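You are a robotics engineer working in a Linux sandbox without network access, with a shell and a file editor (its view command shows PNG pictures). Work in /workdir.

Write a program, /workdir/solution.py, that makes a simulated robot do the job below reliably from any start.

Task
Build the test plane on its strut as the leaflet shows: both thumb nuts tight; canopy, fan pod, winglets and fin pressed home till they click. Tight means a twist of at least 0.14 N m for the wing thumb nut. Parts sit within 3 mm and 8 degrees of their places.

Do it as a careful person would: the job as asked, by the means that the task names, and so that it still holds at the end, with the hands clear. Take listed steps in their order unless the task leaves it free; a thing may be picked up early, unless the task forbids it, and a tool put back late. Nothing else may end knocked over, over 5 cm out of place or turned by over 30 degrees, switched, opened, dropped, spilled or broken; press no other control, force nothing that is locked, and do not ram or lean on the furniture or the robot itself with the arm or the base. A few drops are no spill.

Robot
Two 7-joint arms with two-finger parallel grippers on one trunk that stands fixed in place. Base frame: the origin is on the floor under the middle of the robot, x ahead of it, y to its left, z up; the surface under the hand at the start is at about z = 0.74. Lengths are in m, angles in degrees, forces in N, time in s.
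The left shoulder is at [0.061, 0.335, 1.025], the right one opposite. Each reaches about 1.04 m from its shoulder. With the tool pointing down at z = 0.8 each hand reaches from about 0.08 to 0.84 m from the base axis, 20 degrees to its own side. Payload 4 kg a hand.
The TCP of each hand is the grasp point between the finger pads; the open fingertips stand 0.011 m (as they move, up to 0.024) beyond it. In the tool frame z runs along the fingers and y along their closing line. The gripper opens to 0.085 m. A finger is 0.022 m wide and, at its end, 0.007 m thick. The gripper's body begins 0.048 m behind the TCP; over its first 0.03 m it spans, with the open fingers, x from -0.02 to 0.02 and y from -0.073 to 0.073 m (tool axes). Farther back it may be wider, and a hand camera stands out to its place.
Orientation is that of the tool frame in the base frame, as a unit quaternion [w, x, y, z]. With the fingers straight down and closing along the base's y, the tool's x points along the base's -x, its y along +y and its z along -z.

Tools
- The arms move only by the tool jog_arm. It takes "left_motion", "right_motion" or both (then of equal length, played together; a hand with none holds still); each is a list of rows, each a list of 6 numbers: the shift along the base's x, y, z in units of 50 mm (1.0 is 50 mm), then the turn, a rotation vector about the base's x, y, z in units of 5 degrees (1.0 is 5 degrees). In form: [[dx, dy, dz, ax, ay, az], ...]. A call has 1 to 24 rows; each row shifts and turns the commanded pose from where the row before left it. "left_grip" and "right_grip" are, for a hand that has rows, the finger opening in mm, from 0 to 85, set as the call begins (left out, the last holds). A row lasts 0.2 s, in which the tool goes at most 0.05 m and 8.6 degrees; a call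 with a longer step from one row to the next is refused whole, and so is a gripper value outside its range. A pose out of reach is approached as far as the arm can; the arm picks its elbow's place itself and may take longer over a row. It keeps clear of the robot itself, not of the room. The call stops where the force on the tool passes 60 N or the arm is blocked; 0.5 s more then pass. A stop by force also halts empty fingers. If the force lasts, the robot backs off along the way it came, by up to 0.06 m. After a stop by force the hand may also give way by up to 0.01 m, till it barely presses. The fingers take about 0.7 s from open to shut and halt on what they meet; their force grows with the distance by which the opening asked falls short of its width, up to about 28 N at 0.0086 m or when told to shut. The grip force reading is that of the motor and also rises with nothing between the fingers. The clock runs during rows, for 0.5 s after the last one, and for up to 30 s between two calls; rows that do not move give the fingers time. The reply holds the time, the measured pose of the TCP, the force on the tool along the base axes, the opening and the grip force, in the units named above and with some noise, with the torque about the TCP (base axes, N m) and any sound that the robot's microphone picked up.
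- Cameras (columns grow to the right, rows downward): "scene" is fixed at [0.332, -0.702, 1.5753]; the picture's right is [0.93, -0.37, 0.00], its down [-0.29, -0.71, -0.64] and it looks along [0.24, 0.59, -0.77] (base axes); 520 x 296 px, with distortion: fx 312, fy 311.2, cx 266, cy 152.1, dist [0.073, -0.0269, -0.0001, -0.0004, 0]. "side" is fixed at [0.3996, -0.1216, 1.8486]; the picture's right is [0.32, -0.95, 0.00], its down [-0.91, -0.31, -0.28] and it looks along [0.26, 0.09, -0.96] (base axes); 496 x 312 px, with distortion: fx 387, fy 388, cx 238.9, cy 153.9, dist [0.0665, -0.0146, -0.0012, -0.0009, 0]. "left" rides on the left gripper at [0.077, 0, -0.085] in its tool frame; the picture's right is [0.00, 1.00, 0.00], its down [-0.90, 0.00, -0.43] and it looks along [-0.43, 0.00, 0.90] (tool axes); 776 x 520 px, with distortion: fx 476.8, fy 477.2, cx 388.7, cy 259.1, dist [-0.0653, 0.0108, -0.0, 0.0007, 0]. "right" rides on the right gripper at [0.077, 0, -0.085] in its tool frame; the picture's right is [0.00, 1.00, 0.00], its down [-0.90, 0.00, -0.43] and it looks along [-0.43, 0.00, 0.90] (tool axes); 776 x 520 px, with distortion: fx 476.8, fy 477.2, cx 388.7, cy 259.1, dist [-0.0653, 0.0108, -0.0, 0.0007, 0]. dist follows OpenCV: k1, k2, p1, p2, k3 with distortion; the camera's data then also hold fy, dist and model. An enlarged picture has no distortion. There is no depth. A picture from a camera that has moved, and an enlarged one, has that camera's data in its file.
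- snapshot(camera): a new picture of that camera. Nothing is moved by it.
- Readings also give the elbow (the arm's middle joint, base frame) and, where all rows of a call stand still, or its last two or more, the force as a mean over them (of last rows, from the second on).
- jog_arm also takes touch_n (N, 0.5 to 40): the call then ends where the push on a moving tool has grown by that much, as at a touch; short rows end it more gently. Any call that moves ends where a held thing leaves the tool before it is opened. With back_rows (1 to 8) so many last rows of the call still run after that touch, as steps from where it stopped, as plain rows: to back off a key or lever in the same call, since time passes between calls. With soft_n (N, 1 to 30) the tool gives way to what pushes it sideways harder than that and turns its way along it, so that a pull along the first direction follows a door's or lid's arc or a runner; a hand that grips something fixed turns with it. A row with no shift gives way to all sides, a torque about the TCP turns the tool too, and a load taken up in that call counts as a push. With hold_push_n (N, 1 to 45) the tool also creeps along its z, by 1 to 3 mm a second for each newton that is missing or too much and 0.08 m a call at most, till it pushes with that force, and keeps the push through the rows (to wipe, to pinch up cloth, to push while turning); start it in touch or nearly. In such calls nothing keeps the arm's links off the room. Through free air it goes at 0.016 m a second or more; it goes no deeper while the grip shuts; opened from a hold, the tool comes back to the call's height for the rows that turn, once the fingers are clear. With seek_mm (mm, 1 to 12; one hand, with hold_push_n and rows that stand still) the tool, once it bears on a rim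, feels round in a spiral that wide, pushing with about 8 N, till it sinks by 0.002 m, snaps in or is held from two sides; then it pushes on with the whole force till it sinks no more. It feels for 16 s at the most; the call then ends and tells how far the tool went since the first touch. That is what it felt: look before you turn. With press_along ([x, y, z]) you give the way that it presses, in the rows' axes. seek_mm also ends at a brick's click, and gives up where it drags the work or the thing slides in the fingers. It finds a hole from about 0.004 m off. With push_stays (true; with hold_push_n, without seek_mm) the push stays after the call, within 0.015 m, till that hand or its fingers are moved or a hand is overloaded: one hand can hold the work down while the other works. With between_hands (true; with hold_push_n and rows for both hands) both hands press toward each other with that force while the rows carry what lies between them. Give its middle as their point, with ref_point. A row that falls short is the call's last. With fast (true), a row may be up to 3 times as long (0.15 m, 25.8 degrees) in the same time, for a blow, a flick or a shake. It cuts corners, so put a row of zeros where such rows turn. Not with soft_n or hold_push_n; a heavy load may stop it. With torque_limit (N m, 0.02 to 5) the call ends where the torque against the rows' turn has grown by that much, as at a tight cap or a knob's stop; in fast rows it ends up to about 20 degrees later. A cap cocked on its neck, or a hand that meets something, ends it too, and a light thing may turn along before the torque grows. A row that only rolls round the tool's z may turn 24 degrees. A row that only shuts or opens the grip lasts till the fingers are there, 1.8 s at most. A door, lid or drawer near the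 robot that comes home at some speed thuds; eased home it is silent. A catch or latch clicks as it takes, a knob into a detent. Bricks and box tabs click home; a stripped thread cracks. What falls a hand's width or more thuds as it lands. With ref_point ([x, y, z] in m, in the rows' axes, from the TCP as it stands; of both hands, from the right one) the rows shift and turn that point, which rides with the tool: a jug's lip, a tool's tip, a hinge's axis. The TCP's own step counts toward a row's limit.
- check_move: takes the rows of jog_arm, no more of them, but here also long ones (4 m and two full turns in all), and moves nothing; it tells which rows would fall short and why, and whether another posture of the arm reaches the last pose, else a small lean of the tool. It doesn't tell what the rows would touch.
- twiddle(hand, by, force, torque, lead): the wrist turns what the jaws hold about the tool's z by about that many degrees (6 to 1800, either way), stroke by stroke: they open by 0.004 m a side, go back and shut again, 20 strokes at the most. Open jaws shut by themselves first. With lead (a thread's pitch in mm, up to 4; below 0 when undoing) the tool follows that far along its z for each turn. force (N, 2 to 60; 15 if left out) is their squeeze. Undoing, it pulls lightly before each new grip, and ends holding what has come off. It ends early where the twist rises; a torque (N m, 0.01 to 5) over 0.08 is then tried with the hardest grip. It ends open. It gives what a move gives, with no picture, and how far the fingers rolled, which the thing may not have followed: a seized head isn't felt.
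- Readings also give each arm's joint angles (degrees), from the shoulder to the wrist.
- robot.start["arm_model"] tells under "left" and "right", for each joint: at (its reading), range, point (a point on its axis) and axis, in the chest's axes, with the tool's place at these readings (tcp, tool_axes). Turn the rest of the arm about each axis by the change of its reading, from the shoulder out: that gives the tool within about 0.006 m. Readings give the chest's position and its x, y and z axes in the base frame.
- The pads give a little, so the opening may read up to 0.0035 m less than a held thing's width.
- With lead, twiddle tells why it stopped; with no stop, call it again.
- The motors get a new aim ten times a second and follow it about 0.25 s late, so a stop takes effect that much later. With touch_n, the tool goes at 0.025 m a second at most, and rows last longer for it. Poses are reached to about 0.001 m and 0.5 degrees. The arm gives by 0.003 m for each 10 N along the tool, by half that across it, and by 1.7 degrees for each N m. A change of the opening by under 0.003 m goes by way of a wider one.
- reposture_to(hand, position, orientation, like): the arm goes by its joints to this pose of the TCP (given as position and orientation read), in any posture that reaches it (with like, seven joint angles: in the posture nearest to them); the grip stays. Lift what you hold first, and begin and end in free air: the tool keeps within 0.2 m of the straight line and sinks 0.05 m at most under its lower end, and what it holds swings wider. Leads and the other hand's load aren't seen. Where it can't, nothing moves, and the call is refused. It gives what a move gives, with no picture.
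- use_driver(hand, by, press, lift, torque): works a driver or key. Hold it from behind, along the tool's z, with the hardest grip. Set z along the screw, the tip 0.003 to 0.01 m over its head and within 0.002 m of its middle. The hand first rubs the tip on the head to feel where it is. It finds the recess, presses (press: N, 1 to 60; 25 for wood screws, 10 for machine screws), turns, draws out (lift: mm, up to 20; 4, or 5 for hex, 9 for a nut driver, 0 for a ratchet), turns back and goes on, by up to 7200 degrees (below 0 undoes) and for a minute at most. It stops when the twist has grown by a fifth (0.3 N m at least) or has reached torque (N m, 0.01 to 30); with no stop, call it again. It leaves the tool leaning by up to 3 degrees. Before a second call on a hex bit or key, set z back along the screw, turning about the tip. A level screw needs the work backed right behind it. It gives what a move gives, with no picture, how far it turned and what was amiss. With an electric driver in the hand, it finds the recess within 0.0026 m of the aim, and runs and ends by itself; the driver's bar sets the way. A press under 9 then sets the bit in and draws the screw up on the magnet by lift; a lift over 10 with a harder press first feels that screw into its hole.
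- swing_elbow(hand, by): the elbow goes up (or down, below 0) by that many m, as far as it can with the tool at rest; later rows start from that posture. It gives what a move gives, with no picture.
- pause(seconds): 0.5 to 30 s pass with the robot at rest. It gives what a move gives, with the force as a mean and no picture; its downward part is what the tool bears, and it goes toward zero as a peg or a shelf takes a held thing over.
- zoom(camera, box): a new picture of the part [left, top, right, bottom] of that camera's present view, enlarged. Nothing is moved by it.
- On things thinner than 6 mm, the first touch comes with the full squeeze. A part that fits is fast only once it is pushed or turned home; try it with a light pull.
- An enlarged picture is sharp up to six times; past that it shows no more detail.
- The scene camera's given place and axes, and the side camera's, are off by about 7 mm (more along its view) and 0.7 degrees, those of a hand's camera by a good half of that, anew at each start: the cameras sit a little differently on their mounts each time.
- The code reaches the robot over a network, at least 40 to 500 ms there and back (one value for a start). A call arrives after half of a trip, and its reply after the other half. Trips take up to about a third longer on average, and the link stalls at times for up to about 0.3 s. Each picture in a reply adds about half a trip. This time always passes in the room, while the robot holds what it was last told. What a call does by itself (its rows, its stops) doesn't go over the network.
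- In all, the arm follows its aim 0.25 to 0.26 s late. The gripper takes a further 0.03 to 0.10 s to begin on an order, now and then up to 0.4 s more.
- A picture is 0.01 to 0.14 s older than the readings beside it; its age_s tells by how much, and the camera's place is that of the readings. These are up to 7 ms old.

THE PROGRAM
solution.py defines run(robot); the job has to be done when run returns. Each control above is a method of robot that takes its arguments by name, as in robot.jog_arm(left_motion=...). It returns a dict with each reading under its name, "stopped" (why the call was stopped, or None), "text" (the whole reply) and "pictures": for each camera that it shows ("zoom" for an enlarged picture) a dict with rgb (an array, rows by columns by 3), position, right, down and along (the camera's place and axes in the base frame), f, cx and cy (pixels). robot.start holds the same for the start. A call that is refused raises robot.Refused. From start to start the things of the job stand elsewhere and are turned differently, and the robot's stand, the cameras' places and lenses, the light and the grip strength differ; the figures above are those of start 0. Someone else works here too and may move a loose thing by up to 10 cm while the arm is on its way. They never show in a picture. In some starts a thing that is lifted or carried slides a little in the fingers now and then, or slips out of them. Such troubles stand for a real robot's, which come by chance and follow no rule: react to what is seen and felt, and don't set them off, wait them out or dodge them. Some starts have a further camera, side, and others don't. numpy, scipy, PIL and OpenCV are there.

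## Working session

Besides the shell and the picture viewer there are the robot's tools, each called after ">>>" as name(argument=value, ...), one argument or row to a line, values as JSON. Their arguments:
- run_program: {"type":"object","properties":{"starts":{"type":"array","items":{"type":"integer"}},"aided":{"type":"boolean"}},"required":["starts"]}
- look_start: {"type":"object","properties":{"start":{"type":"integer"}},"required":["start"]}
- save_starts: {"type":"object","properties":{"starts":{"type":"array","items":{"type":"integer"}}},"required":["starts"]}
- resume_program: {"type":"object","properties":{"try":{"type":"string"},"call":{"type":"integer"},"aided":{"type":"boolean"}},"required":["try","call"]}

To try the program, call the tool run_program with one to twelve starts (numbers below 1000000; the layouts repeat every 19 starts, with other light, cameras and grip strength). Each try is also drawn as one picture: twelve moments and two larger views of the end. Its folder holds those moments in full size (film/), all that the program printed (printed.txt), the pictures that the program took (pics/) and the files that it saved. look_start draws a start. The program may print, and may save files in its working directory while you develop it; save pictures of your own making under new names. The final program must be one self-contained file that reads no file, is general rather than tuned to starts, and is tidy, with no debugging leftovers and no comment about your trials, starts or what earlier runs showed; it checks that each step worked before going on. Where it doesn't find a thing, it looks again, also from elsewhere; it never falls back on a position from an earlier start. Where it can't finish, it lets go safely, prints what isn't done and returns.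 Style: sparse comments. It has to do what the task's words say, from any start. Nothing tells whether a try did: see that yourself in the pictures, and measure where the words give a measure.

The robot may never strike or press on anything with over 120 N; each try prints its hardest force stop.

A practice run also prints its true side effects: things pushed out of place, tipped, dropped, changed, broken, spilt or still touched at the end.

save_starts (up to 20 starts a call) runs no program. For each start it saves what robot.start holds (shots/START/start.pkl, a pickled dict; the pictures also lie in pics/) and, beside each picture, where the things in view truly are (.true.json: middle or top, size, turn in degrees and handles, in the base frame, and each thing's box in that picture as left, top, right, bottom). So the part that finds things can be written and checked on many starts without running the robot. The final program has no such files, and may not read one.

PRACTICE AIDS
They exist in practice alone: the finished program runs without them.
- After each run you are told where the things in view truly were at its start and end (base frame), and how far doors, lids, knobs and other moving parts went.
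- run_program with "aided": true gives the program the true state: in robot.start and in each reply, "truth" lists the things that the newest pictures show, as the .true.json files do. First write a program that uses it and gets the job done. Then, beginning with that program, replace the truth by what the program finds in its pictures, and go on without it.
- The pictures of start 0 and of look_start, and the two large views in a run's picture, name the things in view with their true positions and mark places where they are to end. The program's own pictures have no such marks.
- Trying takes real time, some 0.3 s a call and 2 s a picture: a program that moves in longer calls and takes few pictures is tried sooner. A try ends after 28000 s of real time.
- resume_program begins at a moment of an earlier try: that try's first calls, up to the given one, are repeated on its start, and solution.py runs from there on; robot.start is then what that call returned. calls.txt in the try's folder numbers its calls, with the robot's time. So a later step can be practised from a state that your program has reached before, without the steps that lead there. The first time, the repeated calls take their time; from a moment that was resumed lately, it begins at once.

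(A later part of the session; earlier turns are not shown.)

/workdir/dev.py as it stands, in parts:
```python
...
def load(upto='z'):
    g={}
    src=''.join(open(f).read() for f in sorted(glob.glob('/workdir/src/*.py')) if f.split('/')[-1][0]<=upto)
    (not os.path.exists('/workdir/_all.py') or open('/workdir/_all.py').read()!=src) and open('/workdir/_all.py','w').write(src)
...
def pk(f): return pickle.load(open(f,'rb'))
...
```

```bash
cd /workdir && cat src/g_build.py
```

```text
# ---------------------------------------------------------------- the job

NUT_WIDTH, TIGHT = 19.7, 0.2


class Dropped(Trouble):
    """The part has left the fingers."""


class Builder:
    def __init__(self, robot):
        self.hands = [Hand(robot, side, robot.start) for side in ("left", "right")]
        self.scene = self.planner = None
        self.wide_views, self.tight = [], set()

    # Looking

    def use(self, hand):
        for other in self.hands:
            if other is not hand and norm(other.aim[:3, 3] - other.home[:3, 3]) > 0.02:
                other.travel([other.home])
        return hand

    def nearer_first(self, point):
        return sorted(self.hands, key=lambda hand: norm(point - hand.shoulder))

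    def look(self, target, distance, yaw, lean, hands=None, radius=None):
        """A picture of the target from the side `yaw`, or None if no hand gets there."""
        for hand in hands or self.nearer_first(target):
            T = hand.viewpoint(target, distance, yaw, lean)
            if T is None:
                continue
            if self.planner and self.planner.space(None).gap(steps([T, hand.overhead(T)]), gripper(85), 0, 0.01) < 4 * MM:
                continue
            self.use(hand).travel([T], grip=85)
            if radius:
                return hand.picture(target, radius)
            self.wide_views.append(hand.picture())
            return self.wide_views[-1]
        return None

    def overviews(self, plane):
        for along, x in ((-0.3, 0.5), (-0.3, 0.77), (0.27, 0.77), (0.27, 0.5)):
            yield np.r_[x, plane[1, 3] + along, TABLE_Z], 0.42, 0, 20

    def survey(self):
        for hand in sorted(self.hands, key=lambda hand: abs(hand.at[1, 3] - hand.shoulder[1])):
            hand.reposture(hand.viewpoint(np.r_[0.62, 0.8 * hand.shoulder[1], TABLE_Z], 0.5, 0, 25.4))
            self.wide_views.append(hand.picture())
        plane = find_fuselage(self.wide_views)
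        for y in (0, 0.5, -0.5):
            if plane is None:
                self.look(np.r_[0.62, y, TABLE_Z], 0.42, 0, 20)
                plane = find_fuselage(self.wide_views)
        if plane is None:
            raise Trouble("the fuselage is not to be seen")
        fits, overviews = [], list(self.overviews(plane))
        for hand in self.hands[::-1]:
            for overview in [o for o in overviews if self.nearer_first(o[0])[0] is hand]:
                self.look(*overview)
            for yaw, distance in ((-125, 0.3), (-45, 0.19), (45, 0.3), (125, 0.19)):
                self.look(plane[:3, 3], distance, heading(plane[:3, 3] - hand.shoulder) + yaw, 0, [hand])
            fits.append(calibrate([view for view in self.wide_views if view.mount is hand.mount], plane))
        if min(fit.score for fit in fits) < 0.4:
            raise Trouble("the cameras' pictures do not fit the fuselage")
        plane = shifted(fits[0].T, (fits[1].T - fits[0].T)[:3, 3] / 2)
        for hand, fit in zip(self.hands[::-1], fits):
            hand.offset = (fit.T - plane)[:3, 3] * [1, 1, 0]
            hand.aim = shifted(hand.aim, -hand.offset)
            for view in self.wide_views:
                if view.mount is hand.mount:
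                    view.stated = shifted(view.stated, -hand.offset)
        scene = self.scene = Scene(plane, leaflet())
        scene.find_rack(self.wide_views)
        for part in scene.parts[::-1]:
            scene.find_racked(part, self.wide_views)
        for part in scene.parts:
            if part.kind in ASKEW:
                scene.recognise(part, self.wide_views)
        self.map_floor()
        self.planner = Planner(scene, self.hands)

    def map_floor(self):
        self.scene.floor = Floor(self.wide_views, self.scene.things() + self.scene.traces)

    def lookouts(self, near):
        plane = self.scene.plane
        if near is not None:
            for yaw in (0, 90, -90):
                yield np.r_[near[:2], TABLE_Z], 0.3, yaw, 15 * (not yaw)
        yield from self.overviews(plane)
        for yaw, along in itertools.product((180, 90, -90, 0), (-0.15, 0.1)):
            yield apply(plane, [along, 0, -DECK_HEIGHT]), 0.3, yaw, -15
        for x, along in itertools.product((0.36, 0.92), (-0.45, -0.15, 0.15, 0.4)):
            yield np.r_[x, plane[1, 3] + along, TABLE_Z], 0.36, 0, 20

    def search(self, part):
        """Looks for a lost part where it was last, then everywhere."""
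        scene, views = self.scene, []
        for lookout in self.lookouts(part.last_seen):
            view = self.look(*lookout)
            views += [view] * (view is not None)
            if view and scene.rack is None:
                scene.find_rack(views)
            if view and len(views) > 1:
                scene.find_racked(part, views)
                for fallen in (False, True):
                    if part.T is None and (fallen or part.kind in ASKEW):
                        scene.recognise(part, views[-4:], fallen)
            if part.T is not None:
                return self.map_floor()
        raise Trouble(f"the {part.kind} is not to be found")

    def close_views(self, part, side, lean):
        """Enlarged views of the part, first from one side of it and the opposite one, then from others."""
        others, distance, taken = self.scene.things([part]), 0.2 + 0.6 * part.shape.radius, []
        for more, yaw in itertools.product((0, 15), (0, 180, 25, 155, -25, 205, 60, 120, -60, 240)):
            for hand in self.nearer_first(part.centre):
                T = hand.viewpoint(part.centre, distance, heading(side) + yaw, lean + more)
                if T is None:
                    continue
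                hand.lens.stated = T @ CAMERA_IN_TOOL
                if all(angle(hand.lens.T[:3, 2], view.T[:3, 2]) > 25 for view in taken) and \
                        shown_share(hand.lens, part.shape, part.T, others) > 0.7:
                    view = self.look(part.centre, distance, heading(side) + yaw, lean + more, [hand], part.shape.radius + 0.01)
                    if view:
                        taken.append(view)
                        yield view
                        break

    def study(self, part):
        """Sees from its flanks which end of the canopy slopes more, or how a wing or tailplane leans."""
        scene, canopy, views = self.scene, part.kind == "canopy", []
        for view in self.close_views(part, part.T[:3, int(canopy)], -25 if canopy else -5):
            views.append(view)
            if canopy or len(views) > 1:
                best, other = scene.either_end(part, part.T, views, [2, 1.5, 1, 0.7] if canopy else [6, 4, 3, 2, 1.5, 1, 0.7])
                if best.score < 0.3:
                    part.lose(part.centre)
                    raise Trouble(f"the {part.kind} has moved")
                if best.score > other.score + 0.08 / len(views) or not canopy:
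                    scene.settle(part, best.T, views)
                    part.studied = True
                    return

    # Handling

    def carry(self, hand, width, way_in, way_out=()):
        try:
            hand.travel(way_in, way_out)
        finally:
            self.still_held(hand, width)

    def still_held(self, hand, width):
        if hand.opening < max(1.5, width / 2 - 3) or "left the tool" in (hand.reply["stopped"] or ""):
            raise Dropped("a part slipped out of the fingers")

    def leave(self, hand, way):
        """Opens the fingers and withdraws them."""
        hand.grip(max(way.opening, hand.opening + 7))
        shift = (hand.at - way.poses[0])[:3, 3]
        hand.follow([(hand.within_reach(shifted(T, shift)), 20 * MM) for T in way.poses[1:]])

    def pick(self, part, move):
        """Takes the part; gives the poses by which it is to be lifted."""
        hand, (way, out), planned, grasp = self.use(move.hand), move.pick, part.T, move.grasp
        hand.travel(way.poses[-1:], grip=way.opening)
        if not self.scene.check(part, hand.picture(part.centre, part.shape.radius + 0.02)):
            part.lose(part.centre)
            raise Trouble(f"the {part.kind} has moved")
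        distance, turning = apart(planned, part.T)
        if distance > 4 * MM or turning > 5:
            raise Trouble(f"the {part.kind} lies otherwise than planned")
        goal, *poses = [hand.within_reach(part.T @ inv(planned) @ T, 3 * MM) for T in way.poses]
        gap = self.scene.floor.gap_under(apply(goal, gripper(round(grasp.width)).corners))
        goal = shifted(goal, EZ * np.clip(0.4 * MM - gap, 0, 2 * MM))
        near = shifted(goal, 5 * MM * unit((poses[0] - goal)[:3, 3]))
        reached = (hand.follow([(T, 8 * MM) for T in poses[-2::-1] + [near]], rest=0, touch_n=4)
                   and hand.line(goal, 2.5 * MM, rest=0, touch_n=4))
        if reached:
            hand.home_in(goal, 1.1 * MM)
            hand.jog([STILL] * 3, 0)
        least = grasp.width if grasp.square else min(pinch[1] for pinch in PINCHES[part.kind])
        if not reached or not max(1.5, least - 3.5) < hand.opening < grasp.width + (3 if grasp.square else 6):
            hand.grip(way.opening)
            hand.follow([(T, 20 * MM) for T in poses])
            part.lose(part.centre)
            raise Trouble(f"the fingers missed the {part.kind}")
        shift = (hand.at - out.poses[0])[:3, 3]
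        return [hand.within_reach(pose(T[:3, 3] + shift, hand.aim[:3, :3]), 3 * MM) for T in out.poses[1:]]

    def in_hand(self, hand, part, hold, view):
        """The part's pose in the tool frame as the view shows it, and whether it has slid."""
        axes, T = np.kron(np.eye(2), hand.at[:3, :3]), hand.at @ hold
        pitch = 0.05 if part.kind in PROPPED else 0.01
        fit = fit_edges([view], part.shape, T, axes * [1.5e-3, 5e-4, 2e-4, 0.004, pitch, 0.004], [2.5, 1.5, 1, 0.7, 0.5])
        starts = [shifted(T, -EZ * drop * MM) for drop in (0, 4, 8)]
        starts += [turned(T, turn(hand.at[:3, 1], a), hand.at[:3, 3]) for a in (10, -10, 20, -20)]
        loose = max((fit_edges([view], part.shape, start, axes * [3e-3, 5e-4, 3e-3, 0.006, 0.1, 0.006], [4, 3, 2, 1.5, 1, 0.7, 0.5])
                     for start in starts), key=lambda fit: fit.score * min(fit.count, 40))
        distance, turning = apart(fit.T, loose.T)
        slid = loose.score > fit.score + 0.1 and loose.count > 0.6 * fit.count and (distance > 1.2 * MM or turning > 3)
        return inv(hand.at) @ (loose if slid else fit).T, slid

    def lower(self, part, move):
        """Sets the held part down at the move's goal."""
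        hand, goal = move.hand, move.goal @ inv(part.hold)
        if hand.line(shifted(goal, 6 * MM * EZ), 5 * MM, rest=0, touch_n=2):
            hand.line(shifted(goal, -2 * MM * EZ), 1.5 * MM, touch_n=1.5)
        self.still_held(hand, move.grasp.width)
        self.leave(hand, move.put[0])
        self.scene.settle(part, move.landing, [], part.depth)
        view = hand.picture(part.centre, part.shape.radius + 0.03)
        if not (move.grasp.square and self.scene.check(part, view)):
            studied, before = part.studied, part.T
            part.lose(part.centre)
            self.scene.recognise(part, [view])
            if studied and part.kind == "canopy" and part.T is not None:
                half_turn = turned(part.T, turn(EZ, 180), part.centre)
                part.T, part.studied = min(part.T, half_turn, key=lambda T: apart(T, before)[1]), True

    def set_down(self, part, move):
        if move.grasp.square:
            view = move.hand.picture(apply(move.hand.at @ part.hold, part.shape.middle), part.shape.radius + 0.02)
            part.hold = self.in_hand(move.hand, part, part.hold, view)[0]
        part.depth = 0.0
        self.lower(part, move)

    def aim_at(self, part, place, move):
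        """Measures the held part against its place; gives the pose of the tool that seats it, and the way up."""
        hand, scene = move.hand, self.scene
        between = (apply(hand.at @ part.hold, part.shape.middle) + scene.seat(place)[:3, 3]) / 2
        view = hand.picture(between, max(part.shape.radius, 0.04) + 0.02)
        hold, slid = self.in_hand(hand, part, part.hold, view)
        seat = shifted(scene.aligned(place, view, [(part.shape, hand.at @ hold)]) @ place.T, place.short * EZ) @ move.offset
        if slid:
            part.hold, space = hold, self.planner.space(part)
            if hand.spare(seat @ inv(hold)) < 2 * MM or not space.open_way(hand, move.goal @ inv(hold), move.grasp.width, (8,)):
                raise Trouble(f"the {part.kind} has slid too far in the fingers")
        return seat @ inv(hold), seat[:3, 2]

    def insert(self, part, place, move):
        """Brings the held part into its place; gives the pose of the tool that seats it, and the way up."""
        hand, travel = move.hand, place.depth - place.short
        for attempt in range(3):
            if attempt:
                hand.line(hand.within_reach(shifted(hand.aim, 15 * MM * EZ), 3 * MM), 10 * MM)
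                self.still_held(hand, move.grasp.width)
            goal, up = self.aim_at(part, place, move)
            for feel in (False, True):
                hand.line(shifted(goal, (travel + 2.5 * MM) * up), 10 * MM, rest=0)
                self.still_held(hand, move.grasp.width)
                hand.line(shifted(goal, -2 * MM * up * (not place.short)), 2.5 * MM, touch_n=4)
                self.still_held(hand, move.grasp.width)
                if feel and (hand.at - goal)[:3, 3] @ up > 0.6 * travel:
                    hand.push(-up, 8, seek_mm=2.5)
                    self.still_held(hand, move.grasp.width)
                if (hand.at - goal)[:3, 3] @ up < 0.6 * travel:
                    return goal, up
        hand.line(hand.within_reach(shifted(hand.aim, 15 * MM * EZ), 3 * MM), 10 * MM)
        raise Trouble(f"the {part.kind} does not go into its place")

    def is_fast(self, hand, up):
        """Tries the held part with a light pull."""
        start = hand.aim
        hand.line(shifted(hand.at, 5 * MM * up), 0.5 * MM, touch_n=3)
        fast = hand.force @ up < -2
        hand.line(start, 1.5 * MM)
        return fast

    def mount(self, part, place, move):
        hand = move.hand
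        hand.heard.clear()
        goal, up = self.insert(part, place, move)
        home = "snap" in hand.heard if place.clicks else (hand.at - goal)[:3, 3] @ up < 1.5 * MM
        for force in (10, 18, 26) if place.clicks else (8,):
            if not home:
                hand.push(-up, force)
                home = not place.clicks or "snap" in hand.heard or self.is_fast(hand, up)
        self.leave(hand, move.put[0])
        seat = self.scene.seat(place) @ pose(R=turn(EZ, heading(move.offset[:3, 0])))
        self.verify(part, place, hand, shifted(seat, EZ * place.short * (part.kind == "thumb nut")))
        if not home:
            part.mounted = False
            del self.scene.filled[place]
            raise Trouble(f"the {part.kind} does not click")

    def verify(self, part, place, hand, T):
        """Measures the part against its base; if it is not at T, it counts as loose again."""
        scene, best = self.scene, None
        self.scene.settle(part, T, [], place.depth)
        first = hand.picture(part.centre, max(part.shape.radius, 0.04) + 0.02)
        for view in itertools.chain([first], itertools.islice(self.close_views(part, T[:3, 1], 0), 2)):
            found = scene.in_place(part, place, view)
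            best = found if found is not None else best
            if found is not None and apart(found, T)[0] < 2.2 * MM and angle(found[:3, 2], T[:3, 2]) < 6:
                part.T, part.mounted, scene.filled[place] = found, True, part
                return
        part.T, part.mounted = best, False
        scene.filled.pop(place, None)
        if best is None:
            part.lose(T[:3, 3])
        raise Trouble(f"the {part.kind} does not sit in its place")

    def shift(self, part, place, move):
        hand, width = move.hand, move.grasp.width
        way_out = self.pick(part, move)
        start, hold = part.T, inv(hand.at) @ part.T
        if move.grasp.square:
            hold = turned(hold, swing(hold[:3, :3] @ move.grasp.T[:3, 1], EY), np.zeros(3))
            hold = shifted(hold, -EY * (hold @ move.grasp.T)[1, 3])
        part.T, part.hold = None, hold
        try:
            try:
                self.carry(hand, width, move.put[1].poses[:0:-1], way_out)
                if move.offset is None:
                    self.set_down(part, move)
                else:
                    self.mount(part, place, move)
            except Trouble as trouble:
                if part.T is None and hand.holding and not isinstance(trouble, Dropped):
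                    self.carry(hand, width, move.pick[1].poses[:0:-1])
                    self.lower(part, Move(hand, move.grasp, move.pick, start, move.pick, 0))
                raise
        except Dropped:
            part.lose(hand.at[:3, 3])
            raise

    def tighten(self, place):
        nut, seat = self.scene.filled[place], self.scene.seat(place)
        options, height = [], max((nut.T - seat)[2, 3], 0)
        for hand, tilt in itertools.product(self.hands, np.arange(0, 6, 0.5)):
            arm = seat[:3, 3] - hand.shoulder
            R = turn(unit(cross(arm, EZ)), tilt) @ turn(EZ, heading(arm)) @ UPRIGHT
            T = pose(seat[:3, 3] + 5.5 * MM * EZ - tip_beyond(NUT_WIDTH) * MM * R[:, 2], R)
            options.append((hand.strain(shifted(T, height * EZ)) + tilt, hand, T))
        _, hand, low = min(options, key=lambda option: option[0])
        wide, light, tight = NUT_WIDTH + 6.5, NUT_WIDTH - 3.5, False
        back = low @ pose(R=turn(EZ, -90))
        self.use(hand).travel([hand.within_reach(shifted(back, 0.035 * EZ))], grip=wide + 4)
        if not hand.line(shifted(back, height * EZ), 5 * MM, touch_n=4):
            hand.line(hand.within_reach(shifted(back, 0.06 * EZ)))
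            raise Trouble("the fingers do not get round the thumb nut")
        for stroke in range(30):
            hand.home_in(shifted(back, height * EZ), 0.9 * MM)
            if not hand.roll(180, light, torque_limit=0.06) or stroke > 14:
                hand.grip(wide)
                hand.line(shifted(low, height * EZ))
                tight = hand.twist(TIGHT)
            height = max(height - THREAD_PITCH / 2, 0)
            if tight:
                break
            hand.roll(-90 - (heading((inv(low) @ hand.aim)[:3, 0]) + 135) % 360 + 135, wide)
        hand.line(hand.within_reach(shifted(hand.at, 0.06 * EZ)))
        self.verify(nut, place, hand, seat)
        if not tight:
            raise Trouble("a thumb nut does not get tight")
        self.tight.add(place)

    def step(self, place):
        """One move towards filling the place."""
        scene = self.scene
        parts = [p for p in scene.parts if p.kind == place.kind and not p.mounted]
        for part in scene.parts:
            if part.T is None and (part in parts or place.kind in PROPPED):
                self.search(part)
        if place.kind in PROPPED | {"canopy"} and not parts[0].studied:
            self.study(parts[0])
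        if place.kind == "canopy" and not parts[0].studied:
            choice = parts[0], self.planner.relay(parts[0], place)
        else:
            choice = self.planner.choose(place)
        if not choice or not choice[1]:
            parts[0].lose(parts[0].centre)
            raise Trouble(f"no way to take the {place.kind}")
        self.shift(choice[0], place, choice[1])

    def next_task(self):
        nuts = [place for place in self.scene.places if place.kind == "thumb nut"]
        for place in self.scene.places:
            if place not in self.scene.filled:
                return self.step, place
            for nut in nuts[::-1] if place is nuts[-1] else ():
                if nut not in self.tight:
                    return self.tighten, nut
        return None

    def build(self):
        tries = collections.Counter()
        while task := self.next_task():
            tries[task] += 1
            if tries[task] > 10:
                raise Trouble(f"the {task[1].kind} does not get done")
            try:
                task[0](task[1])
            except Trouble as trouble:
                print("Trying again:", trouble)


def run(robot):
    builder = Builder(robot)
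    try:
        builder.survey()
        builder.build()
        print("The test plane is built.")
    except (Trouble, robot.Refused) as error:
        print("Not finished:", error)
    builder.use(None)
```

```bash
cd /workdir && cat dbg.py mk.sh dev.py show.py k2.py; ls runs
```

```text
# ======== development only
import pickle, os, time, glob, sys, traceback
from PIL import Image
def desc(T): return f"{np.round(T[:3,3]*1000,1)} {np.round(Rotation.from_matrix(T[:3,:3]).as_euler('ZYX',degrees=True),1)}"
np.set_printoptions(suppress=True,linewidth=200)
LOG=None; TRUTH=[None]; NC=[0]; NP=[0]; TT=[0]
def log(*a): print(*a,file=LOG,flush=True)
class Wrap:
    def __init__(s,r): s.r=r; s.start=r.start; s.Refused=r.Refused
    def __getattr__(s,n):
        f=getattr(s.r,n)
        def g(**k):
            NC[0]+=1; r=f(**k)
            if n in('snapshot','zoom'): TRUTH[0]=r.get('truth'); return r
            side=k.get('hand') or ('left' if 'left_motion' in k else 'right'); TT[0]=r['t']
            ex=[l for l in r['text'].split('\n') if not l.startswith(('left_','right_','chest','t:','left j','right j'))]
            ex=[l.replace('the commanded pose is now the measured one','').replace("the commanded pose now lies on the row's line, as far along as the tool got",'').replace('the force on the tool changed by as much as was asked','TOUCH') for l in ex]
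            o={a:(len(b) if 'motion' in a else np.round(b,2).tolist() if a!='hand' else '') for a,b in k.items() if a not in('like','orientation','position','hand')}
            w,x,y,z=r[side+'_orientation']; R=Rotation.from_quat([x,y,z,w]).as_matrix()
            log(f"#{NC[0]} t{r['t']:.0f} {n[:4]} {side[0]}",' '.join(f"{a.split('_')[-1] if a.startswith(side) else a}={b}" for a,b in o.items()),'->',np.round(np.array(r[side+'_position'])*1000,1),f"tilt{angle(R[:,2],-EZ):.0f}",'F',r[side+'_ft_force'],f"w{r[side+'_grip_width']*1000:.1f}",'J',np.round(r[side+'_joint angles'])[[2,6]],*ex)
            return r
        return g
_picture=Hand.picture
def picture(self,target=None,radius=0.0):
    v=_picture(self,target,radius); NP[0]+=1; v.name=f'v{NC[0]:03d}'
    Image.fromarray(v.rgb).save(v.name+'.jpg',quality=93)
    pickle.dump(dict(position=v.stated[:3,3],right=v.stated[:3,0],down=v.stated[:3,1],along=v.stated[:3,2],f=v.f[0],fy=v.f[1],cx=v.c[0],cy=v.c[1],dist=v.dist,mount=v.mount.copy(),tool=self.at,opening=self.opening,side=self.side,truth=TRUTH[0]),open(v.name+'.pk','wb'))
    log(f'#{NC[0]} picture',v.name,'zoom' if target is not None else 'wide'); return v
Hand.picture=picture
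_fit=fit_edges; FITS=[]
def kind_of(shape): return next((k for k,s in SHAPES.items() if s is shape),'fuselage' if shape is FUSELAGE else 'rack' if shape is RACK else 'joined')
def fit_edges(views,shape,T,*a,**k):
    f=_fit(views,shape,T,*a,**k); who=[sys._getframe(i).f_code.co_name for i in (1,2,3)]
    if who[0]=='<genexpr>' and who[1]=='in_hand': return f
    if 'recognise' not in who and 'find_rack' not in who:
        d=inv(T)@f.T
        log('   fit',who[who[0]=='refit'],kind_of(shape),f'score {f.score:.2f} n{f.count}','moved',np.round(d[:3,3]*1000,1),np.round(rotvec(d[:3,:3]),1))
        FITS.append((views[0].name,kind_of(shape),T,f.T,who[who[0]=='refit'])); pickle.dump(FITS,open('fits.pk','wb'))
    return f
_like=likeness
def likeness(*a,**k):
    r=_like(*a,**k)
    if sys._getframe(1).f_code.co_name in('check','in_place','find_racked'): log('   alike',round(r[0],2),round(r[1]/MM**2))
    return r
_rec=Scene.recognise
def recognise(self,part,views,*a,**k):
    t=time.process_time(); r=_rec(self,part,views,*a,**k); log('  recognise',part.kind,len(views),a,k,part.T is not None and desc(part.T),f'{time.process_time()-t:.1f}s'); return r
Scene.recognise=recognise
_shift=Builder.shift
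def shift(self,part,place,move):
    t=lambda w:f"{angle(w.poses[0][:3,2],-EZ):.0f}"
    log('== MOVE',part.kind,move.hand.side,'relay' if move.offset is None else f'mount roll{angle(move.offset[:3,2],EZ):.0f}',f'w{move.grasp.width:.0f} sq{move.grasp.square} tilt {t(move.pick[0])}/{t(move.put[0])} cost {move.cost:.1f} from',desc(part.T),'to',desc(move.goal))
    try: return _shift(self,part,place,move)
    except Trouble as e: log('!! TROUBLE',e); raise
Builder.shift=shift
_ver=Builder.verify
def verify(self,part,place,*a,**k):
    r=_ver(self,part,place,*a,**k)
    log('== SITS',part.kind,part.T is not None and desc(inv(self.scene.seat(place))@part.T)); return r
Builder.verify=verify
_inh=Builder.in_hand
def in_hand(self,hand,part,hold,view):
    h,slid=_inh(self,hand,part,hold,view); d=h@inv(hold); c=apply(hold,part.shape.middle)
    log('   hold','!! SLID' if slid else '',np.round((apply(d,c)-c)*1000,1),np.round(rotvec(d[:3,:3]),1))
    if slid: FITS.append((view.name,part.kind,hand.at@hold,hand.at@h,'slid'))
    return h,slid
Builder.in_hand=in_hand
def save(b):
    sc=b.scene; ix=lambda p:sc.parts.index(p)
    pickle.dump(dict(plane=sc.plane,rack=sc.rack,floor=(sc.floor.bare,sc.floor.top.astype(np.float16)),parts=[{k:v for k,v in p.__dict__.items() if k not in('shape','views')} for p in sc.parts],filled={sc.places.index(pl):ix(p) for pl,p in sc.filled.items()},tight=[sc.places.index(p) for p in b.tight],hands=[(h.mount,h.offset,h.aim) for h in b.hands],traces=[(kind_of(s),T) for s,T in sc.traces]),open(f'state{NC[0]:03d}.pk','wb'))
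    log('-- state',NC[0])
_step=Builder.step
def step(self,place):
    if STOP_AT and place.kind==STOP_AT: raise SystemExit
    save(self)
    try: return _step(self,place)
    except Trouble as e: log('!! step',e); raise
Builder.step=step
_tighten=Builder.tighten
def tighten(self,place):
    save(self); log('== TIGHTEN')
    try: return _tighten(self,place)
    except Trouble as e: log('!! tighten',e); raise
Builder.tighten=tighten
def restore(b,path):
    d=pickle.load(open(path,'rb')); sc=b.scene=Scene(d['plane'],leaflet()); sc.rack=d['rack']
    sc.floor=Floor([],[]); sc.floor.bare=d['floor'][0]; sc.floor.top=np.where(d['floor'][1]<0.745,TABLE_Z,d['floor'][1].astype(float))
    for p,x in zip(sc.parts,d['parts']): p.__dict__.update(x)
    sc.filled={sc.places[i]:sc.parts[j] for i,j in d['filled'].items()}; b.tight={sc.places[i] for i in d['tight']}
    sc.traces=[(SHAPES[k],T) for k,T in d['traces']]
    for h,(m,o,a) in zip(b.hands,d['hands']): h.mount[:]=m; h.offset=o; h.take(h.reply); h.aim=h.at
    b.planner=Planner(sc,b.hands); b.map_floor=lambda:None
_run=run; _init=Hand.__init__
def run(robot):
    global LOG
    LOG=open('log.txt','w'); robot=Wrap(robot)
    if RESUME:
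        folder,call=RESUME; NC[0]=call
        st=pickle.load(open(f"/workdir/shots/{int(folder.split('start')[1])%19}/start.pkl",'rb'))
        Hand.__init__=lambda s,r,side,start:_init(s,r,side,st)
        Builder.survey=lambda b:restore(b,f'/workdir/runs/{folder}/state{call:03d}.pk')
    try: _run(robot)
    except SystemExit: print('stopped on purpose')
    except Exception: log(traceback.format_exc()); print(traceback.format_exc()[-600:])
    print('sim time',TT[0],'calls',NC[0],'pictures',NP[0],'cpu',round(time.process_time()))
#!/bin/bash
# mk.sh [RESUME expr] [STOP_AT expr] [extra files]
cd /workdir; r=${1:-None}; s=${2:-None}; shift; shift; (cat src/*.py dbg.py; echo "RESUME=$r; STOP_AT=$s"; cat /dev/null "$@") > solution.py; python3 -c "import solution"; python3 -m pyflakes solution.py 2>/dev/null | head; date
import os; os.environ['OMP_NUM_THREADS']=os.environ['OPENBLAS_NUM_THREADS']='1'
import glob,pickle,sys,time
from PIL import Image, ImageDraw
def load(upto='z'):
    g={}
    src=''.join(open(f).read() for f in sorted(glob.glob('/workdir/src/*.py')) if f.split('/')[-1][0]<=upto)
    (not os.path.exists('/workdir/_all.py') or open('/workdir/_all.py').read()!=src) and open('/workdir/_all.py','w').write(src)
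load()
from _all import *
def pk(f): return pickle.load(open(f,'rb'))
def overlay(view,items,crop=True,size=600,others=(),gain=1.3):
    pts=[]
    for shape,T in items:
        s=shape.seen_edges(apply(inv(T),view.T[:3,3])); X=apply(T,shape.at[s]); X=X[~view.hidden(X,others)]
        pts.append(view.project(X))
    pts=np.vstack(pts)
    if crop and len(pts): lo=np.maximum(pts.min(0)-12,0).astype(int); hi=np.minimum(pts.max(0)+12,view.size).astype(int)
    else: lo=np.zeros(2,int); hi=view.size
    sc=size/max(hi-lo)
    im=Image.fromarray(np.clip(view.rgb[lo[1]:hi[1],lo[0]:hi[0]]*float(gain),0,255).astype(np.uint8)).resize(tuple(((hi-lo)*sc).astype(int)),Image.BICUBIC)
    d=ImageDraw.Draw(im)
    for p in (pts-lo+0.5)*sc-0.5: d.rectangle([p[0]-0.5,p[1]-0.5,p[0]+0.5,p[1]+0.5],fill=(255,0,255))
    return im
def stack(ims,out='/workdir/pics/m.png',cols=3):
    W=max(i.width for i in ims); rows=[ims[i:i+cols] for i in range(0,len(ims),cols)]
    im=Image.new('RGB',(max(sum(i.width for i in r) for r in rows),sum(max(i.height for i in r) for r in rows))); y=0
    for r in rows:
        x=0
        for i in r: im.paste(i,(x,y)); x+=i.width
        y+=max(i.height for i in r)
    im.save(out)
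def desc(T): return f"{np.round(T[:3,3]*1000,2)} ypr {np.round(Rotation.from_matrix(T[:3,:3]).as_euler('ZYX',degrees=True),2)}"
def rect(view,T,ra,rb,res=0.1,grid=5,gain=1.3):
    """picture rectified on the xy plane of pose T (mm)"""
    A=np.arange(ra[0],ra[1],res); B=np.arange(rb[1],rb[0],-res)
    X=np.stack(np.broadcast_arrays(A[None,:],B[:,None],0.),-1)*MM
    uv=view.project(apply(T,X)).astype(np.float32)
    im=Image.fromarray(np.clip(cv2.remap(view.rgb,uv[...,0],uv[...,1],cv2.INTER_CUBIC)*gain,0,255).astype(np.uint8))
    d=ImageDraw.Draw(im)
    for g in np.arange(np.ceil(ra[0]/grid),ra[1]/grid)*grid:
        x=(g-ra[0])/res; d.text((x-3,0),f'{g:.0f}',fill=(255,255,0))
        for h in np.arange(np.ceil(rb[0]/grid),rb[1]/grid)*grid:
            y=(rb[1]-h)/res; d.line([x-2,y,x+2,y],fill=(255,0,255)); d.line([x,y-2,x,y+2],fill=(255,0,255))
    for h in np.arange(np.ceil(rb[0]/grid),rb[1]/grid)*grid: d.text((0,(rb[1]-h)/res-5),f'{h:.0f}',fill=(255,255,0))
    return im
def fit_dims(build,P,groups,reach=1.0,free=None,prior=1.5):
    """one Gauss-Newton step on the dimensions P; groups: (views,T)"""
    from scipy.spatial import cKDTree
    shape=build(**P); keys=[k for k in P if free is None or k in free]
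    D=[]
    for k in keys:
        s2=build(**{**P,k:P[k]+0.02})
        key=lambda s:np.c_[s.at*1000,3*np.abs(s.along),2*(s.n1+s.n2)]
        j=cKDTree(key(s2)).query(key(shape))[1]
        d=(s2.at[j]-shape.at); d-=s2.along[j]*(d*s2.along[j]).sum(1)[:,None]; d/=0.02
        d[norm(d)>3*MM]=0; D.append(d)
    rows=[]; n=len(keys); ng=len(groups)
    for gi,(views,T,slack) in enumerate(groups):
        for v in views:
            e=find_edges(v,shape,T,reach*MM)
            if e is None: continue
            J=np.stack([((v.project(e["at"]+1e-4*a)-e["pixels"])*e["normal"]).sum(1) for a in np.eye(3)],1)/1e-4/e['scale']
            A=np.zeros((len(J),n+6*ng))
            A[:,:n]=np.stack([((d[e['seen']]@T[:3,:3].T)*J).sum(1) for d in D],1)*prior
            A[:,n+6*gi:n+6*gi+6]=np.c_[J,np.cross(e['at']-T[:3,3],J)]*slack
            rows.append(np.c_[A,e['offset']/e['scale'],e['strength']])
    rows=np.vstack(rows); A,r,s=rows[:,:-2],rows[:,-2],rows[:,-1]; step=np.zeros(A.shape[1])
    for width in np.array([.8,.5,.35,.3,.3])*reach*MM:
        w=s/(1+((r-A@step)/width)**2)**2/(0.5*MM)**2
        step=np.linalg.solve(A.T@(A*w[:,None])+np.eye(len(step)),A.T@(w*r))
    return {**P,**{k:round(float(P[k]+prior*step[i]),2) for i,k in enumerate(keys)}}
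def fingers(pic):
    R=Rotation.from_quat(np.roll(pic['quat'],-1)).as_matrix()
    return [(FING,pose(pic['tcp'],R))]
FING=Shape([box(15,(39,60),(-60,14)),box(15,(-60,-39),(-60,14))])
import json
NAMES={'nose weight':'nose weight','flight battery':'battery','receiver':'receiver','tail servo':'servo','main wing':'wing','tailplane':'tailplane','aerial':'aerial','canopy':'canopy','fan pod':'fan pod','tail fin':'fin','wing thumb nut':'thumb nut','winglet':'winglet'}
def load_views(folder,pat='*'):
    mounts={'left':np.eye(4),'right':np.eye(4)}; V={}
    for f in sorted(glob.glob(f'{folder}/{pat}.pkl')):
        n=f.split('/')[-1][:-4]
        if not n.startswith(('left','right')): continue
        d=pk(f); v=View(d,mounts[n.split('_')[0]]); v.tool=d['tool']; v.blockers=[(gripper(round(d['opening']),False),d['tool'])]; V[n]=v
    return V
def true_things(s):
    best=[]
    for f in glob.glob(f'/workdir/shots/{s%19}/pics/*.true.json'):
        t=json.load(open(f))['things']
        if len(t)>len(best): best=t
    out=[]
    for t in best:
        if t['name'] in NAMES:
            n=NAMES[t['name']]; R=turn(EZ,t['yaw']+180); out.append((n,pose(np.array(t['centre'])-R@SHAPES[n].middle,R),t['tilt']))
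    fin=[t for t in best if 'fin' in t['name']][0]['centre']
    return out,pose([fin[0]+0.04,fin[1]+0.278,0.82],turn(EZ,90))
def run_view(folder,name):
    d=pk(f'/workdir/runs/{folder}/{name}.pk'); d['rgb']=np.array(Image.open(f'/workdir/runs/{folder}/{name}.jpg'))
    v=View(d,d['mount']); v.blockers=[(gripper(round(d['opening']),False),d['tool'])]; v.tool=d['tool']; v.name=name; return v
def run_fits(folder,name): return [f for f in pk(f'/workdir/runs/{folder}/fits.pk') if f[0]==name]
def shape_of(k): return FUSELAGE if k in('joined','fuselage') else RACK if k=='rack' else SHAPES[k]
def survey_of(folder):
    st=pk(sorted(glob.glob(f'/workdir/runs/{folder}/state*.pk'))[0]); first=int(sorted(glob.glob(f'/workdir/runs/{folder}/state*.pk'))[0][-6:-3]); V=[]
    for f in sorted(glob.glob(f'/workdir/runs/{folder}/v*.pk')):
        n=f.split('/')[-1][:-3]
        if int(n[1:])<=first:
            v=run_view(folder,n); m,o,_=st['hands'][pk(f)['side']=='right']; v.mount=m; v.stated=shifted(v.stated,-o); V.append(v)
    return st,V
def scene_of(st):
    sc=Scene(st['plane'],leaflet()); sc.rack=st['rack']
    sc.floor=Floor([],[]); sc.floor.bare=st['floor'][0]; sc.floor.top=np.where(st['floor'][1]<0.745,TABLE_Z,st['floor'][1].astype(float))
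    for p,x in zip(sc.parts,st['parts']): p.__dict__.update(x)
    sc.filled={sc.places[i]:sc.parts[j] for i,j in st['filled'].items()}; return sc
from dev import *
folder=sys.argv[1]; ims=[]
for n in sys.argv[2].split(','):
    v=run_view(folder,'v'+n.zfill(3)); F=run_fits(folder,v.name)
    items=[(shape_of(k),T) for _,k,_,T,_ in F]
    crop=len(sys.argv)>3 and sys.argv[3]=='c'
    ims.append(overlay(v,items[-1:] if crop else items,crop=crop,size=640) if items else Image.fromarray(v.rgb).resize((640,429)))
stack(ims,cols=2)
from dev import *
C=SHAPES['canopy']
F=pk('runs/020_start3/fits.pk')
seen=set(); G=[]
for n,k,T0,T,who in F:
    if k!='canopy' or n in seen or who in('in_hand',): continue
    seen.add(n); v=run_view('020_start3',n)
    if T[0,0]>0 and who!='verify': T=turned(T,turn(EZ,180),apply(T,C.middle))
    if who!='verify': G.append([[v],T,np.array([1e-3,1e-3,1e-4,1e-5,1e-5,.01])])
def build(a,b,c,xf,zf,xr,zr,tf,tr,zt,bt,ct,mf,mzf,bm):
    rings=[oblong(0,0,0,a,b,c)]
    sh=oblong((xf-xr)/2,0,0,(xf+xr)/2,b,c); sh[:,2]=np.where(sh[:,0]>0,zf,zr); rings.append(sh)
    rings.append(oblong((tf-tr)/2,0,zt,(tf+tr)/2,bt,ct))
    m=oblong(0,0,mzf,mf,bm,c); rings.append(m[m[:,0]>0])
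    return Shape([Solid(np.vstack(rings),'navy')],gap=0.7)
P=dict(a=50.3,b=19.2,c=5.4,xf=50,zf=10.5,xr=50,zr=16,tf=35.2,tr=43.2,zt=21.5,bt=13,ct=5.4,mf=45.5,mzf=17,bm=17)
for it,reach in enumerate([2,2,1.5,1.5,1,1,1,.7,.7,.7]):
    S=build(**P); sc=[]
    for g in G:
        f=fit_edges(g[0],S,g[1],g[2],[reach,reach]); g[1]=f.T; sc.append(f.score)
    P=fit_dims(build,P,G,reach,prior=0.7); print(np.round(np.mean(sc),3),P if it%3==0 else '')
S=build(**P)
for g in G:
    v=g[0][0]; T=g[1]
    print(v.name,[round(fit_edges([v],S,turned(T,turn(EZ,fl),apply(T,S.middle)),ON_TABLE,[2,1.5,1,.7]).score,2) for fl in(0,180)])
stack([overlay(g[0][0],[(S,g[1])],size=800,gain=1.6) for g in G if g[0][0].name in('v117','v133','v136','v159')],cols=2)
002_start1
003_start0
004_start0
005_start0
006_start0
007_start0
008_start7
009_start7
010_start7
011_start7
012_start7
013_start7
014_start7
015_start7
016_start7
017_start7
018_start12
018_start2
018_start5
018_start8
019_start3
020_start3
021_start3
022_start0
022_start16
022_start2
022_start7
```

```bash
cd /workdir && sed -n 1,140p runs/022_start2/log.txt | cut -c1-220 | tail -n 75; python3 show.py 022_start2 53,61 c
```

```text
#46 picture v046 zoom
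   fit check nose weight score 0.95 n102 moved [-0.9  1.   0. ] [-0.   0.  -2.3]
   alike 0.84 529
#47 t121 jog_ l touch_n=4 motion=9 -> [754.4 114.7 781.2] tilt5 F [0.9, 0.4, 0.4] w36.3 J [ -2. -14.]
#48 t122 jog_ l touch_n=4 motion=2 -> [755.  114.4 777.4] tilt5 F [0.1, 0.5, -0.3] w36.3 J [ -2. -14.]
#49 t124 jog_ l motion=3 grip=0.0 -> [755.  114.5 777.5] tilt5 F [-0.2, 0.3, -0.8] w21.9 J [ -2. -14.]
#50 t128 jog_ l motion=19 -> [624.  567.3 970.1] tilt5 F [-0.5, -0.7, -1.5] w21.9 J [-22. 107.]
#51 t130 repo l  -> [624.9 567.  970.1] tilt5 F [0.2, 0.0, -0.6] w21.9 J [ -1. 115.]
#52 t131 jog_ l motion=4 -> [624.5 567.3 881.1] tilt5 F [0.2, 0.7, -0.6] w21.9 J [ -2. 116.]
#53 picture v053 zoom
   fit in_hand nose weight score 0.65 n83 moved [1.2 0.3 0.1] [-0.   0.2  0. ]
   hold !! SLID [-2.  -0.3  5.2] [-0.   0.6 -0. ]
   fit aligned joined score 0.92 n147 moved [-0.5 -0.2  0. ] [ 0. -0. -0.]
#54 t133 jog_ l motion=2 -> [624.9 566.3 870.9] tilt5 F [0.3, 0.0, -0.5] w21.9 J [ -2. 115.]
#55 t134 jog_ l touch_n=4 motion=7 -> [624.7 567.  864.1] tilt4 F [-0.6, 1.7, 0.0] w21.9 J [ -2. 115.] stopped in row 6 (left hand): TOUCH; 
#56 t135 jog_ l motion=1 -> [624.8 565.3 870.2] tilt5 F [-0.2, 1.1, -1.5] w21.9 J [ -2. 115.]
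#57 t137 jog_ l touch_n=4 motion=7 -> [624.6 567.6 862.8] tilt4 F [0.0, 1.7, -0.6] w21.9 J [ -2. 115.] stopped in row 6 (left hand): TOUCH; 
#58 t139 jog_ l hold_push_n=8 press_along=[0.0, 0.0, -1.0] motion=6 -> [624.5 567.8 852.9] tilt4 F [-1.3, 3.1, 7.2] w21.9 J [ -2. 115.]
#59 t140 jog_ l motion=1 grip=30.0 -> [624.4 567.8 853. ] tilt4 F [-0.5, -0.4, -0.6] w30.1 J [ -2. 115.]
#60 t142 jog_ l motion=6 -> [623.8 570.6 917.3] tilt5 F [0.6, -0.1, 0.3] w30.1 J [ -3. 116.]
#61 picture v061 zoom
   fit aligned joined score 0.95 n163 moved [-0.4 -0.1 -0. ] [ 0.  0. -0.]
   fit in_place nose weight score 0.57 n58 moved [ 0.1 -0.2 -0. ] [0.2 0.1 0. ]
   fit in_place nose weight score 0.94 n63 moved [-0.8  0.   1.3] [-0.  -0.6  0. ]
   fit in_place nose weight score 0.93 n66 moved [-0.2 -0.1  0.2] [-0.1 -0.4 -0. ]
   fit in_place nose weight score 0.85 n68 moved [ 0.  -0.2  0.1] [0.1 0.1 0. ]
   alike 0.83 536
!! TROUBLE the nose weight does not sit in its place
!! step the nose weight does not sit in its place
-- state 61
!! step no way to take the nose weight
-- state 61
#62 t146 jog_ l motion=14 grip=85.0 -> [626.6 565.6 964.7] tilt15 F [-0.2, 0.4, -0.6] w85.0 J [16. 37.]
#63 t148 repo l  -> [626.6 567.8 969.9] tilt15 F [-0.1, -0.2, 0.7] w85.0 J [ 0. 30.]
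#64 t149 jog_ l motion=3 -> [626.6 568.4 933.8] tilt15 F [-0.7, -0.1, 0.1] w85.0 J [-0. 30.]
#65 picture v065 wide
#66 t153 jog_ l motion=14 grip=85.0 -> [624.4 619.4 969.2] tilt0 F [-0.3, -0.6, 0.2] w85.0 J [ 23. -55.]
#67 t154 repo l  -> [624.8 619.4 969.7] tilt0 F [0.5, -0.1, -1.1] w85.0 J [  1. -62.]
#68 t156 jog_ l motion=3 -> [624.7 618.4 926.6] tilt0 F [1.0, 0.4, -0.4] w85.0 J [  1. -62.]
#69 picture v069 wide
  recognise nose weight 2 (False,) {} False 0.6s
  recognise nose weight 2 (True,) {} False 0.0s
#70 t162 jog_ l motion=24 grip=85.0 -> [624.9 515.2 969.9] tilt0 F [0.2, 0.4, 0.2] w85.0 J [-35.  94.]
#71 t164 repo l  -> [624.8 515.1 970.1] tilt0 F [-0.1, -0.1, -0.9] w85.0 J [  0. 108.]
#72 t165 jog_ l motion=3 -> [625.7 515.7 926.3] tilt0 F [0.5, 0.5, -0.7] w85.0 J [ -0. 108.]
#73 picture v073 wide
  recognise nose weight 3 (False,) {} False 0.3s
  recognise nose weight 3 (True,) {} False 0.0s
#74 t170 jog_ l motion=14 grip=85.0 -> [ 494.   139.2 1053.3] tilt20 F [0.3, 0.3, -1.1] w85.0 J [ 44. -24.]
#75 t172 repo l  -> [ 497.2  138.9 1053.2] tilt20 F [0.7, -1.1, -0.2] w85.0 J [  2. -34.]
#76 picture v076 wide
  recognise nose weight 4 (False,) {} False 0.6s
  recognise nose weight 4 (True,) {} False 0.0s
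#77 t175 jog_ l motion=6 grip=85.0 -> [ 738.5  147.6 1049.6] tilt25 F [-1.5, 0.1, 0.2] w85.0 J [  1. -20.]
#78 picture v078 wide
  recognise nose weight 4 (False,) {} False 0.2s
  recognise nose weight 4 (True,) {} False 0.1s
#79 t178 jog_ l motion=13 grip=85.0 -> [ 718.6  682.4 1048.2] tilt29 F [0.0, 0.3, -0.4] w85.0 J [-7. 35.]
#80 picture v080 wide
  recognise nose weight 4 (False,) {} False 1.4s
  recognise nose weight 4 (True,) {} False 0.1s
#81 t182 jog_ l motion=6 grip=85.0 -> [ 497.8  708.4 1052.4] tilt20 F [0.3, 0.4, 0.0] w85.0 J [-9. 50.]
#82 picture v082 wide
  recognise nose weight 4 (False,) {} False 0.2s
  recognise nose weight 4 (True,) {} False 0.1s
#83 t188 jog_ l motion=23 grip=85.0 -> [513.4 534.4 970.8] tilt20 F [0.3, 0.0, -0.5] w85.0 J [  31. -128.]
#84 t191 repo l  -> [512.4 534.  969.3] tilt20 F [0.1, -0.3, -0.5] w85.0 J [  -1. -143.]
#85 t192 jog_ l motion=4 -> [512.5 534.2 896.7] tilt20 F [0.0, -0.2, -0.2] w85.0 J [  -3. -138.]
#86 picture v086 wide
  recognise nose weight 4 (False,) {} False 0.4s
  recognise nose weight 4 (True,) {} False 0.1s
#87 t196 jog_ l motion=14 grip=85.0 -> [625.2 388.7 969.7] tilt15 F [-0.1, 0.5, 0.1] w85.0 J [-23. -83.]
#88 t198 repo l  -> [625.2 387.9 969.8] tilt15 F [0.4, 0.2, 0.8] w85.0 J [  1. -73.]
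#89 t199 jog_ l motion=4 -> [624.4 388.6 905.1] tilt15 F [0.3, 0.4, -0.5] w85.0 J [  1. -70.]
#90 picture v090 wide
```

View /workdir/pics/m.png

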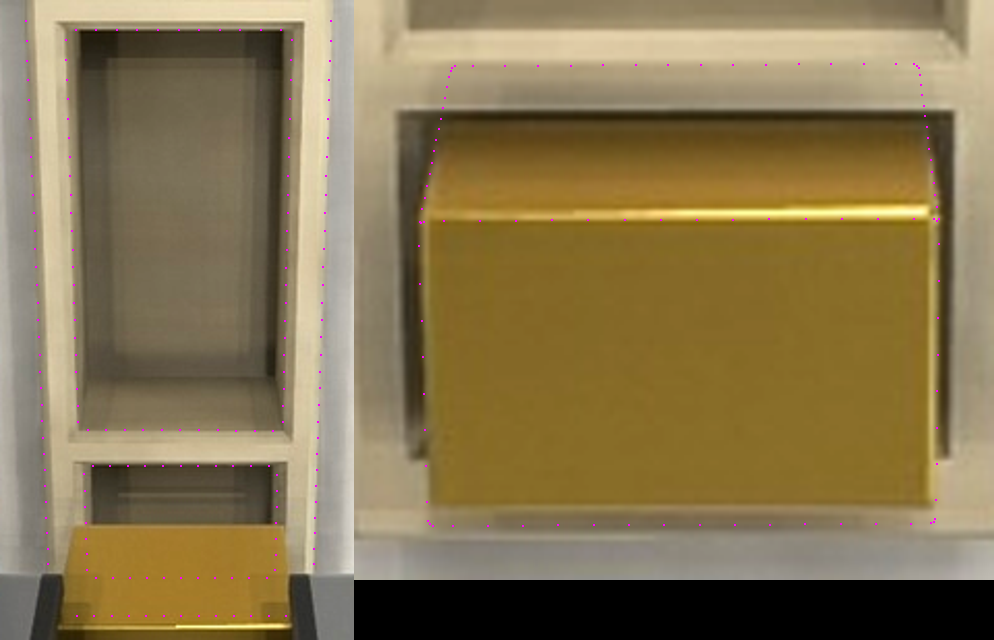

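```bash
cd /workdir && python3 - <<'E'
from dev import *
d=pk('runs/022_start2/v061.pk')
for t in d['truth'] if isinstance(d['truth'],list) else d['truth']['things']:
    print(t)
import json
j=json.load(open('shots/2/pics/000_scene.true.json')) if os.path.exists('shots/2/pics/000_scene.true.json') else None
print(j.keys() if j else None)
for t in j['things']:
    if 'weight' in t['name'] or 'batt' in t['name']: print(t)
E
ls runs/022_start2 | grep -v '^v\|^state'
```

```text
{'name': 'nose weight', 'centre': [0.624, 0.567, 0.824], 'size': [0.014, 0.022, 0.022], 'yaw': -90.0, 'tilt': 0, 'foot_top_z': [0.813, 0.835]}
{'name': 'flight battery', 'centre': [0.601, 0.069, 0.755], 'size': [0.044, 0.023, 0.03], 'yaw': -9.0, 'tilt': 0, 'foot_top_z': [0.74, 0.77]}
{'name': 'receiver', 'centre': [0.727, 0.057, 0.755], 'size': [0.014, 0.024, 0.03], 'yaw': 129.0, 'tilt': 0, 'foot_top_z': [0.74, 0.77]}
{'name': 'tail servo', 'centre': [0.356, 0.083, 0.755], 'size': [0.032, 0.012, 0.03], 'yaw': -99.0, 'tilt': 0, 'foot_top_z': [0.74, 0.77]}
{'name': 'tail servo', 'centre': [0.498, 0.296, 0.755], 'size': [0.032, 0.012, 0.03], 'yaw': -128.0, 'tilt': 0, 'foot_top_z': [0.74, 0.77]}
{'name': 'main wing', 'centre': [0.471, 0.498, 0.752], 'size': [0.058, 0.294, 0.023], 'yaw': 127.0, 'tilt': 0, 'foot_top_z': [0.74, 0.763]}
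{'name': 'tailplane', 'centre': [0.667, 0.772, 0.753], 'size': [0.04, 0.124, 0.005], 'yaw': -64.0, 'tilt': 34, 'foot_top_z': [0.74, 0.766]}
{'name': 'aerial', 'centre': [0.715, 0.165, 0.776], 'size': [0.01, 0.01, 0.056], 'yaw': -90.0, 'tilt': 0, 'foot_top_z': [0.748, 0.804]}
{'name': 'canopy', 'centre': [0.7, 0.556, 0.752], 'size': [0.101, 0.039, 0.024], 'yaw': -87.0, 'tilt': 0, 'foot_top_z': [0.74, 0.763]}
{'name': 'fan pod', 'centre': [0.512, -0.006, 0.763], 'size': [0.04, 0.03, 0.046], 'yaw': -36.0, 'tilt': 0, 'foot_top_z': [0.74, 0.786]}
{'name': 'tail fin', 'centre': [0.585, 0.163, 0.779], 'size': [0.044, 0.004, 0.069], 'yaw': -90.0, 'tilt': 0, 'foot_top_z': [0.745, 0.814]}
{'name': 'wing thumb nut', 'centre': [0.727, 0.275, 0.746], 'size': [0.02, 0.02, 0.012], 'yaw': 143.0, 'tilt': 0, 'foot_top_z': [0.74, 0.752]}
{'name': 'wing thumb nut', 'centre': [0.662, 0.314, 0.746], 'size': [0.02, 0.02, 0.012], 'yaw': 157.0, 'tilt': 0, 'foot_top_z': [0.74, 0.752]}
{'name': 'winglet', 'centre': [0.63, 0.162, 0.77], 'size': [0.037, 0.004, 0.039], 'yaw': -90.0, 'tilt': 0, 'foot_top_z': [0.751, 0.79]}
{'name': 'winglet', 'centre': [0.673, 0.162, 0.77], 'size': [0.037, 0.004, 0.039], 'yaw': -90.0, 'tilt': 0, 'foot_top_z': [0.751, 0.79]}
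{'name': 'leaflet', 'centre': [0.904, 0.43, 0.873], 'size': [0.42, 0.193, 0.265], 'yaw': -90.0, 'tilt': 0, 'foot_top_z': [0.74, 1.005]}
dict_keys(['time_s', 'things'])
{'name': 'nose weight', 'centre': [0.757, 0.115, 0.751], 'size': [0.014, 0.022, 0.022], 'yaw': -5.0, 'tilt': 0, 'foot_top_z': [0.74, 0.762], 'box': [321, 243, 330, 256]}
{'name': 'flight battery', 'centre': [0.601, 0.069, 0.755], 'size': [0.044, 0.023, 0.03], 'yaw': -9.0, 'tilt': 0, 'foot_top_z': [0.74, 0.77], 'box': [254, 228, 273, 248]}
calls.txt
film
film.png
fits.pk
log.txt
pics
printed.txt
solution.py
```

>>> look_start(
  start=3,
)

```text
t: 0.0
left_position: [0.3751, 0.0284, 1.0205]
left_orientation: [0.0, 0.0, 1.0, 0.0]
left_ft_force: [0.7, 0.3, -0.4]
left_moment: [0.02, -0.02, -0.02]
left_grip_width: 0.085
left_grasp_force: 0.0
left_joint angles: [34.5, 19.6, -12.7, 88.0, 4.4, 72.9, 132.2]
left_elbow: [0.1784, 0.2533, 1.4237]
right_position: [0.435, -0.326, 1.0608]
right_orientation: [0.0, 0.0, 1.0, 0.0]
right_ft_force: [-0.7, 0.2, -0.3]
right_moment: [-0.01, -0.03, -0.01]
right_grip_width: 0.0852
right_grasp_force: 0.0
right_joint angles: [-53.3, 34.4, -89.9, 91.9, 34.4, 88.3, 142.2]
right_elbow: [0.1891, -0.5246, 1.3754]
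chest position: [0.0, -0.0001, 1.0249]
chest axes: [[1.0, 0.0004, 0.0], [-0.0004, 1.0, 0.0], [0.0, 0.0, 1.0]]
pictures: runs/023_start3/pics/000_scene.png, runs/023_start3/pics/000_right.png, runs/023_start3/pics/000_left.png, runs/023_start3/pics/000_side.png
```

```bash
cd /workdir && ls -la runs/023_start3/pics; python3 -c "
from PIL import Image
for n in ('side','scene'):
    im=Image.open('runs/023_start3/pics/000_%s.png'%n); print(im.size)
"; ls pics | head -80
```

```text
total 1388
drwxr-xr-x 2 agent agent   4096 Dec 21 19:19 .
drwxr-xr-x 3 agent agent   4096 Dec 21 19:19 ..
-rw-r--r-- 1 agent agent    271 Jan  1  1970 000_left.json
-rw-r--r-- 1 agent agent 452449 Jan  1  1970 000_left.png
-rw-r--r-- 1 agent agent    272 Jan  1  1970 000_right.json
-rw-r--r-- 1 agent agent 470453 Jan  1  1970 000_right.png
-rw-r--r-- 1 agent agent    275 Jan  1  1970 000_scene.json
-rw-r--r-- 1 agent agent 233852 Jan  1  1970 000_scene.png
-rw-r--r-- 1 agent agent    279 Jan  1  1970 000_side.json
-rw-r--r-- 1 agent agent 232191 Jan  1  1970 000_side.png
(496, 312)
(520, 296)
all_scene.png
all_side.png
leaf_0.png
leaf_1.png
m.png
```

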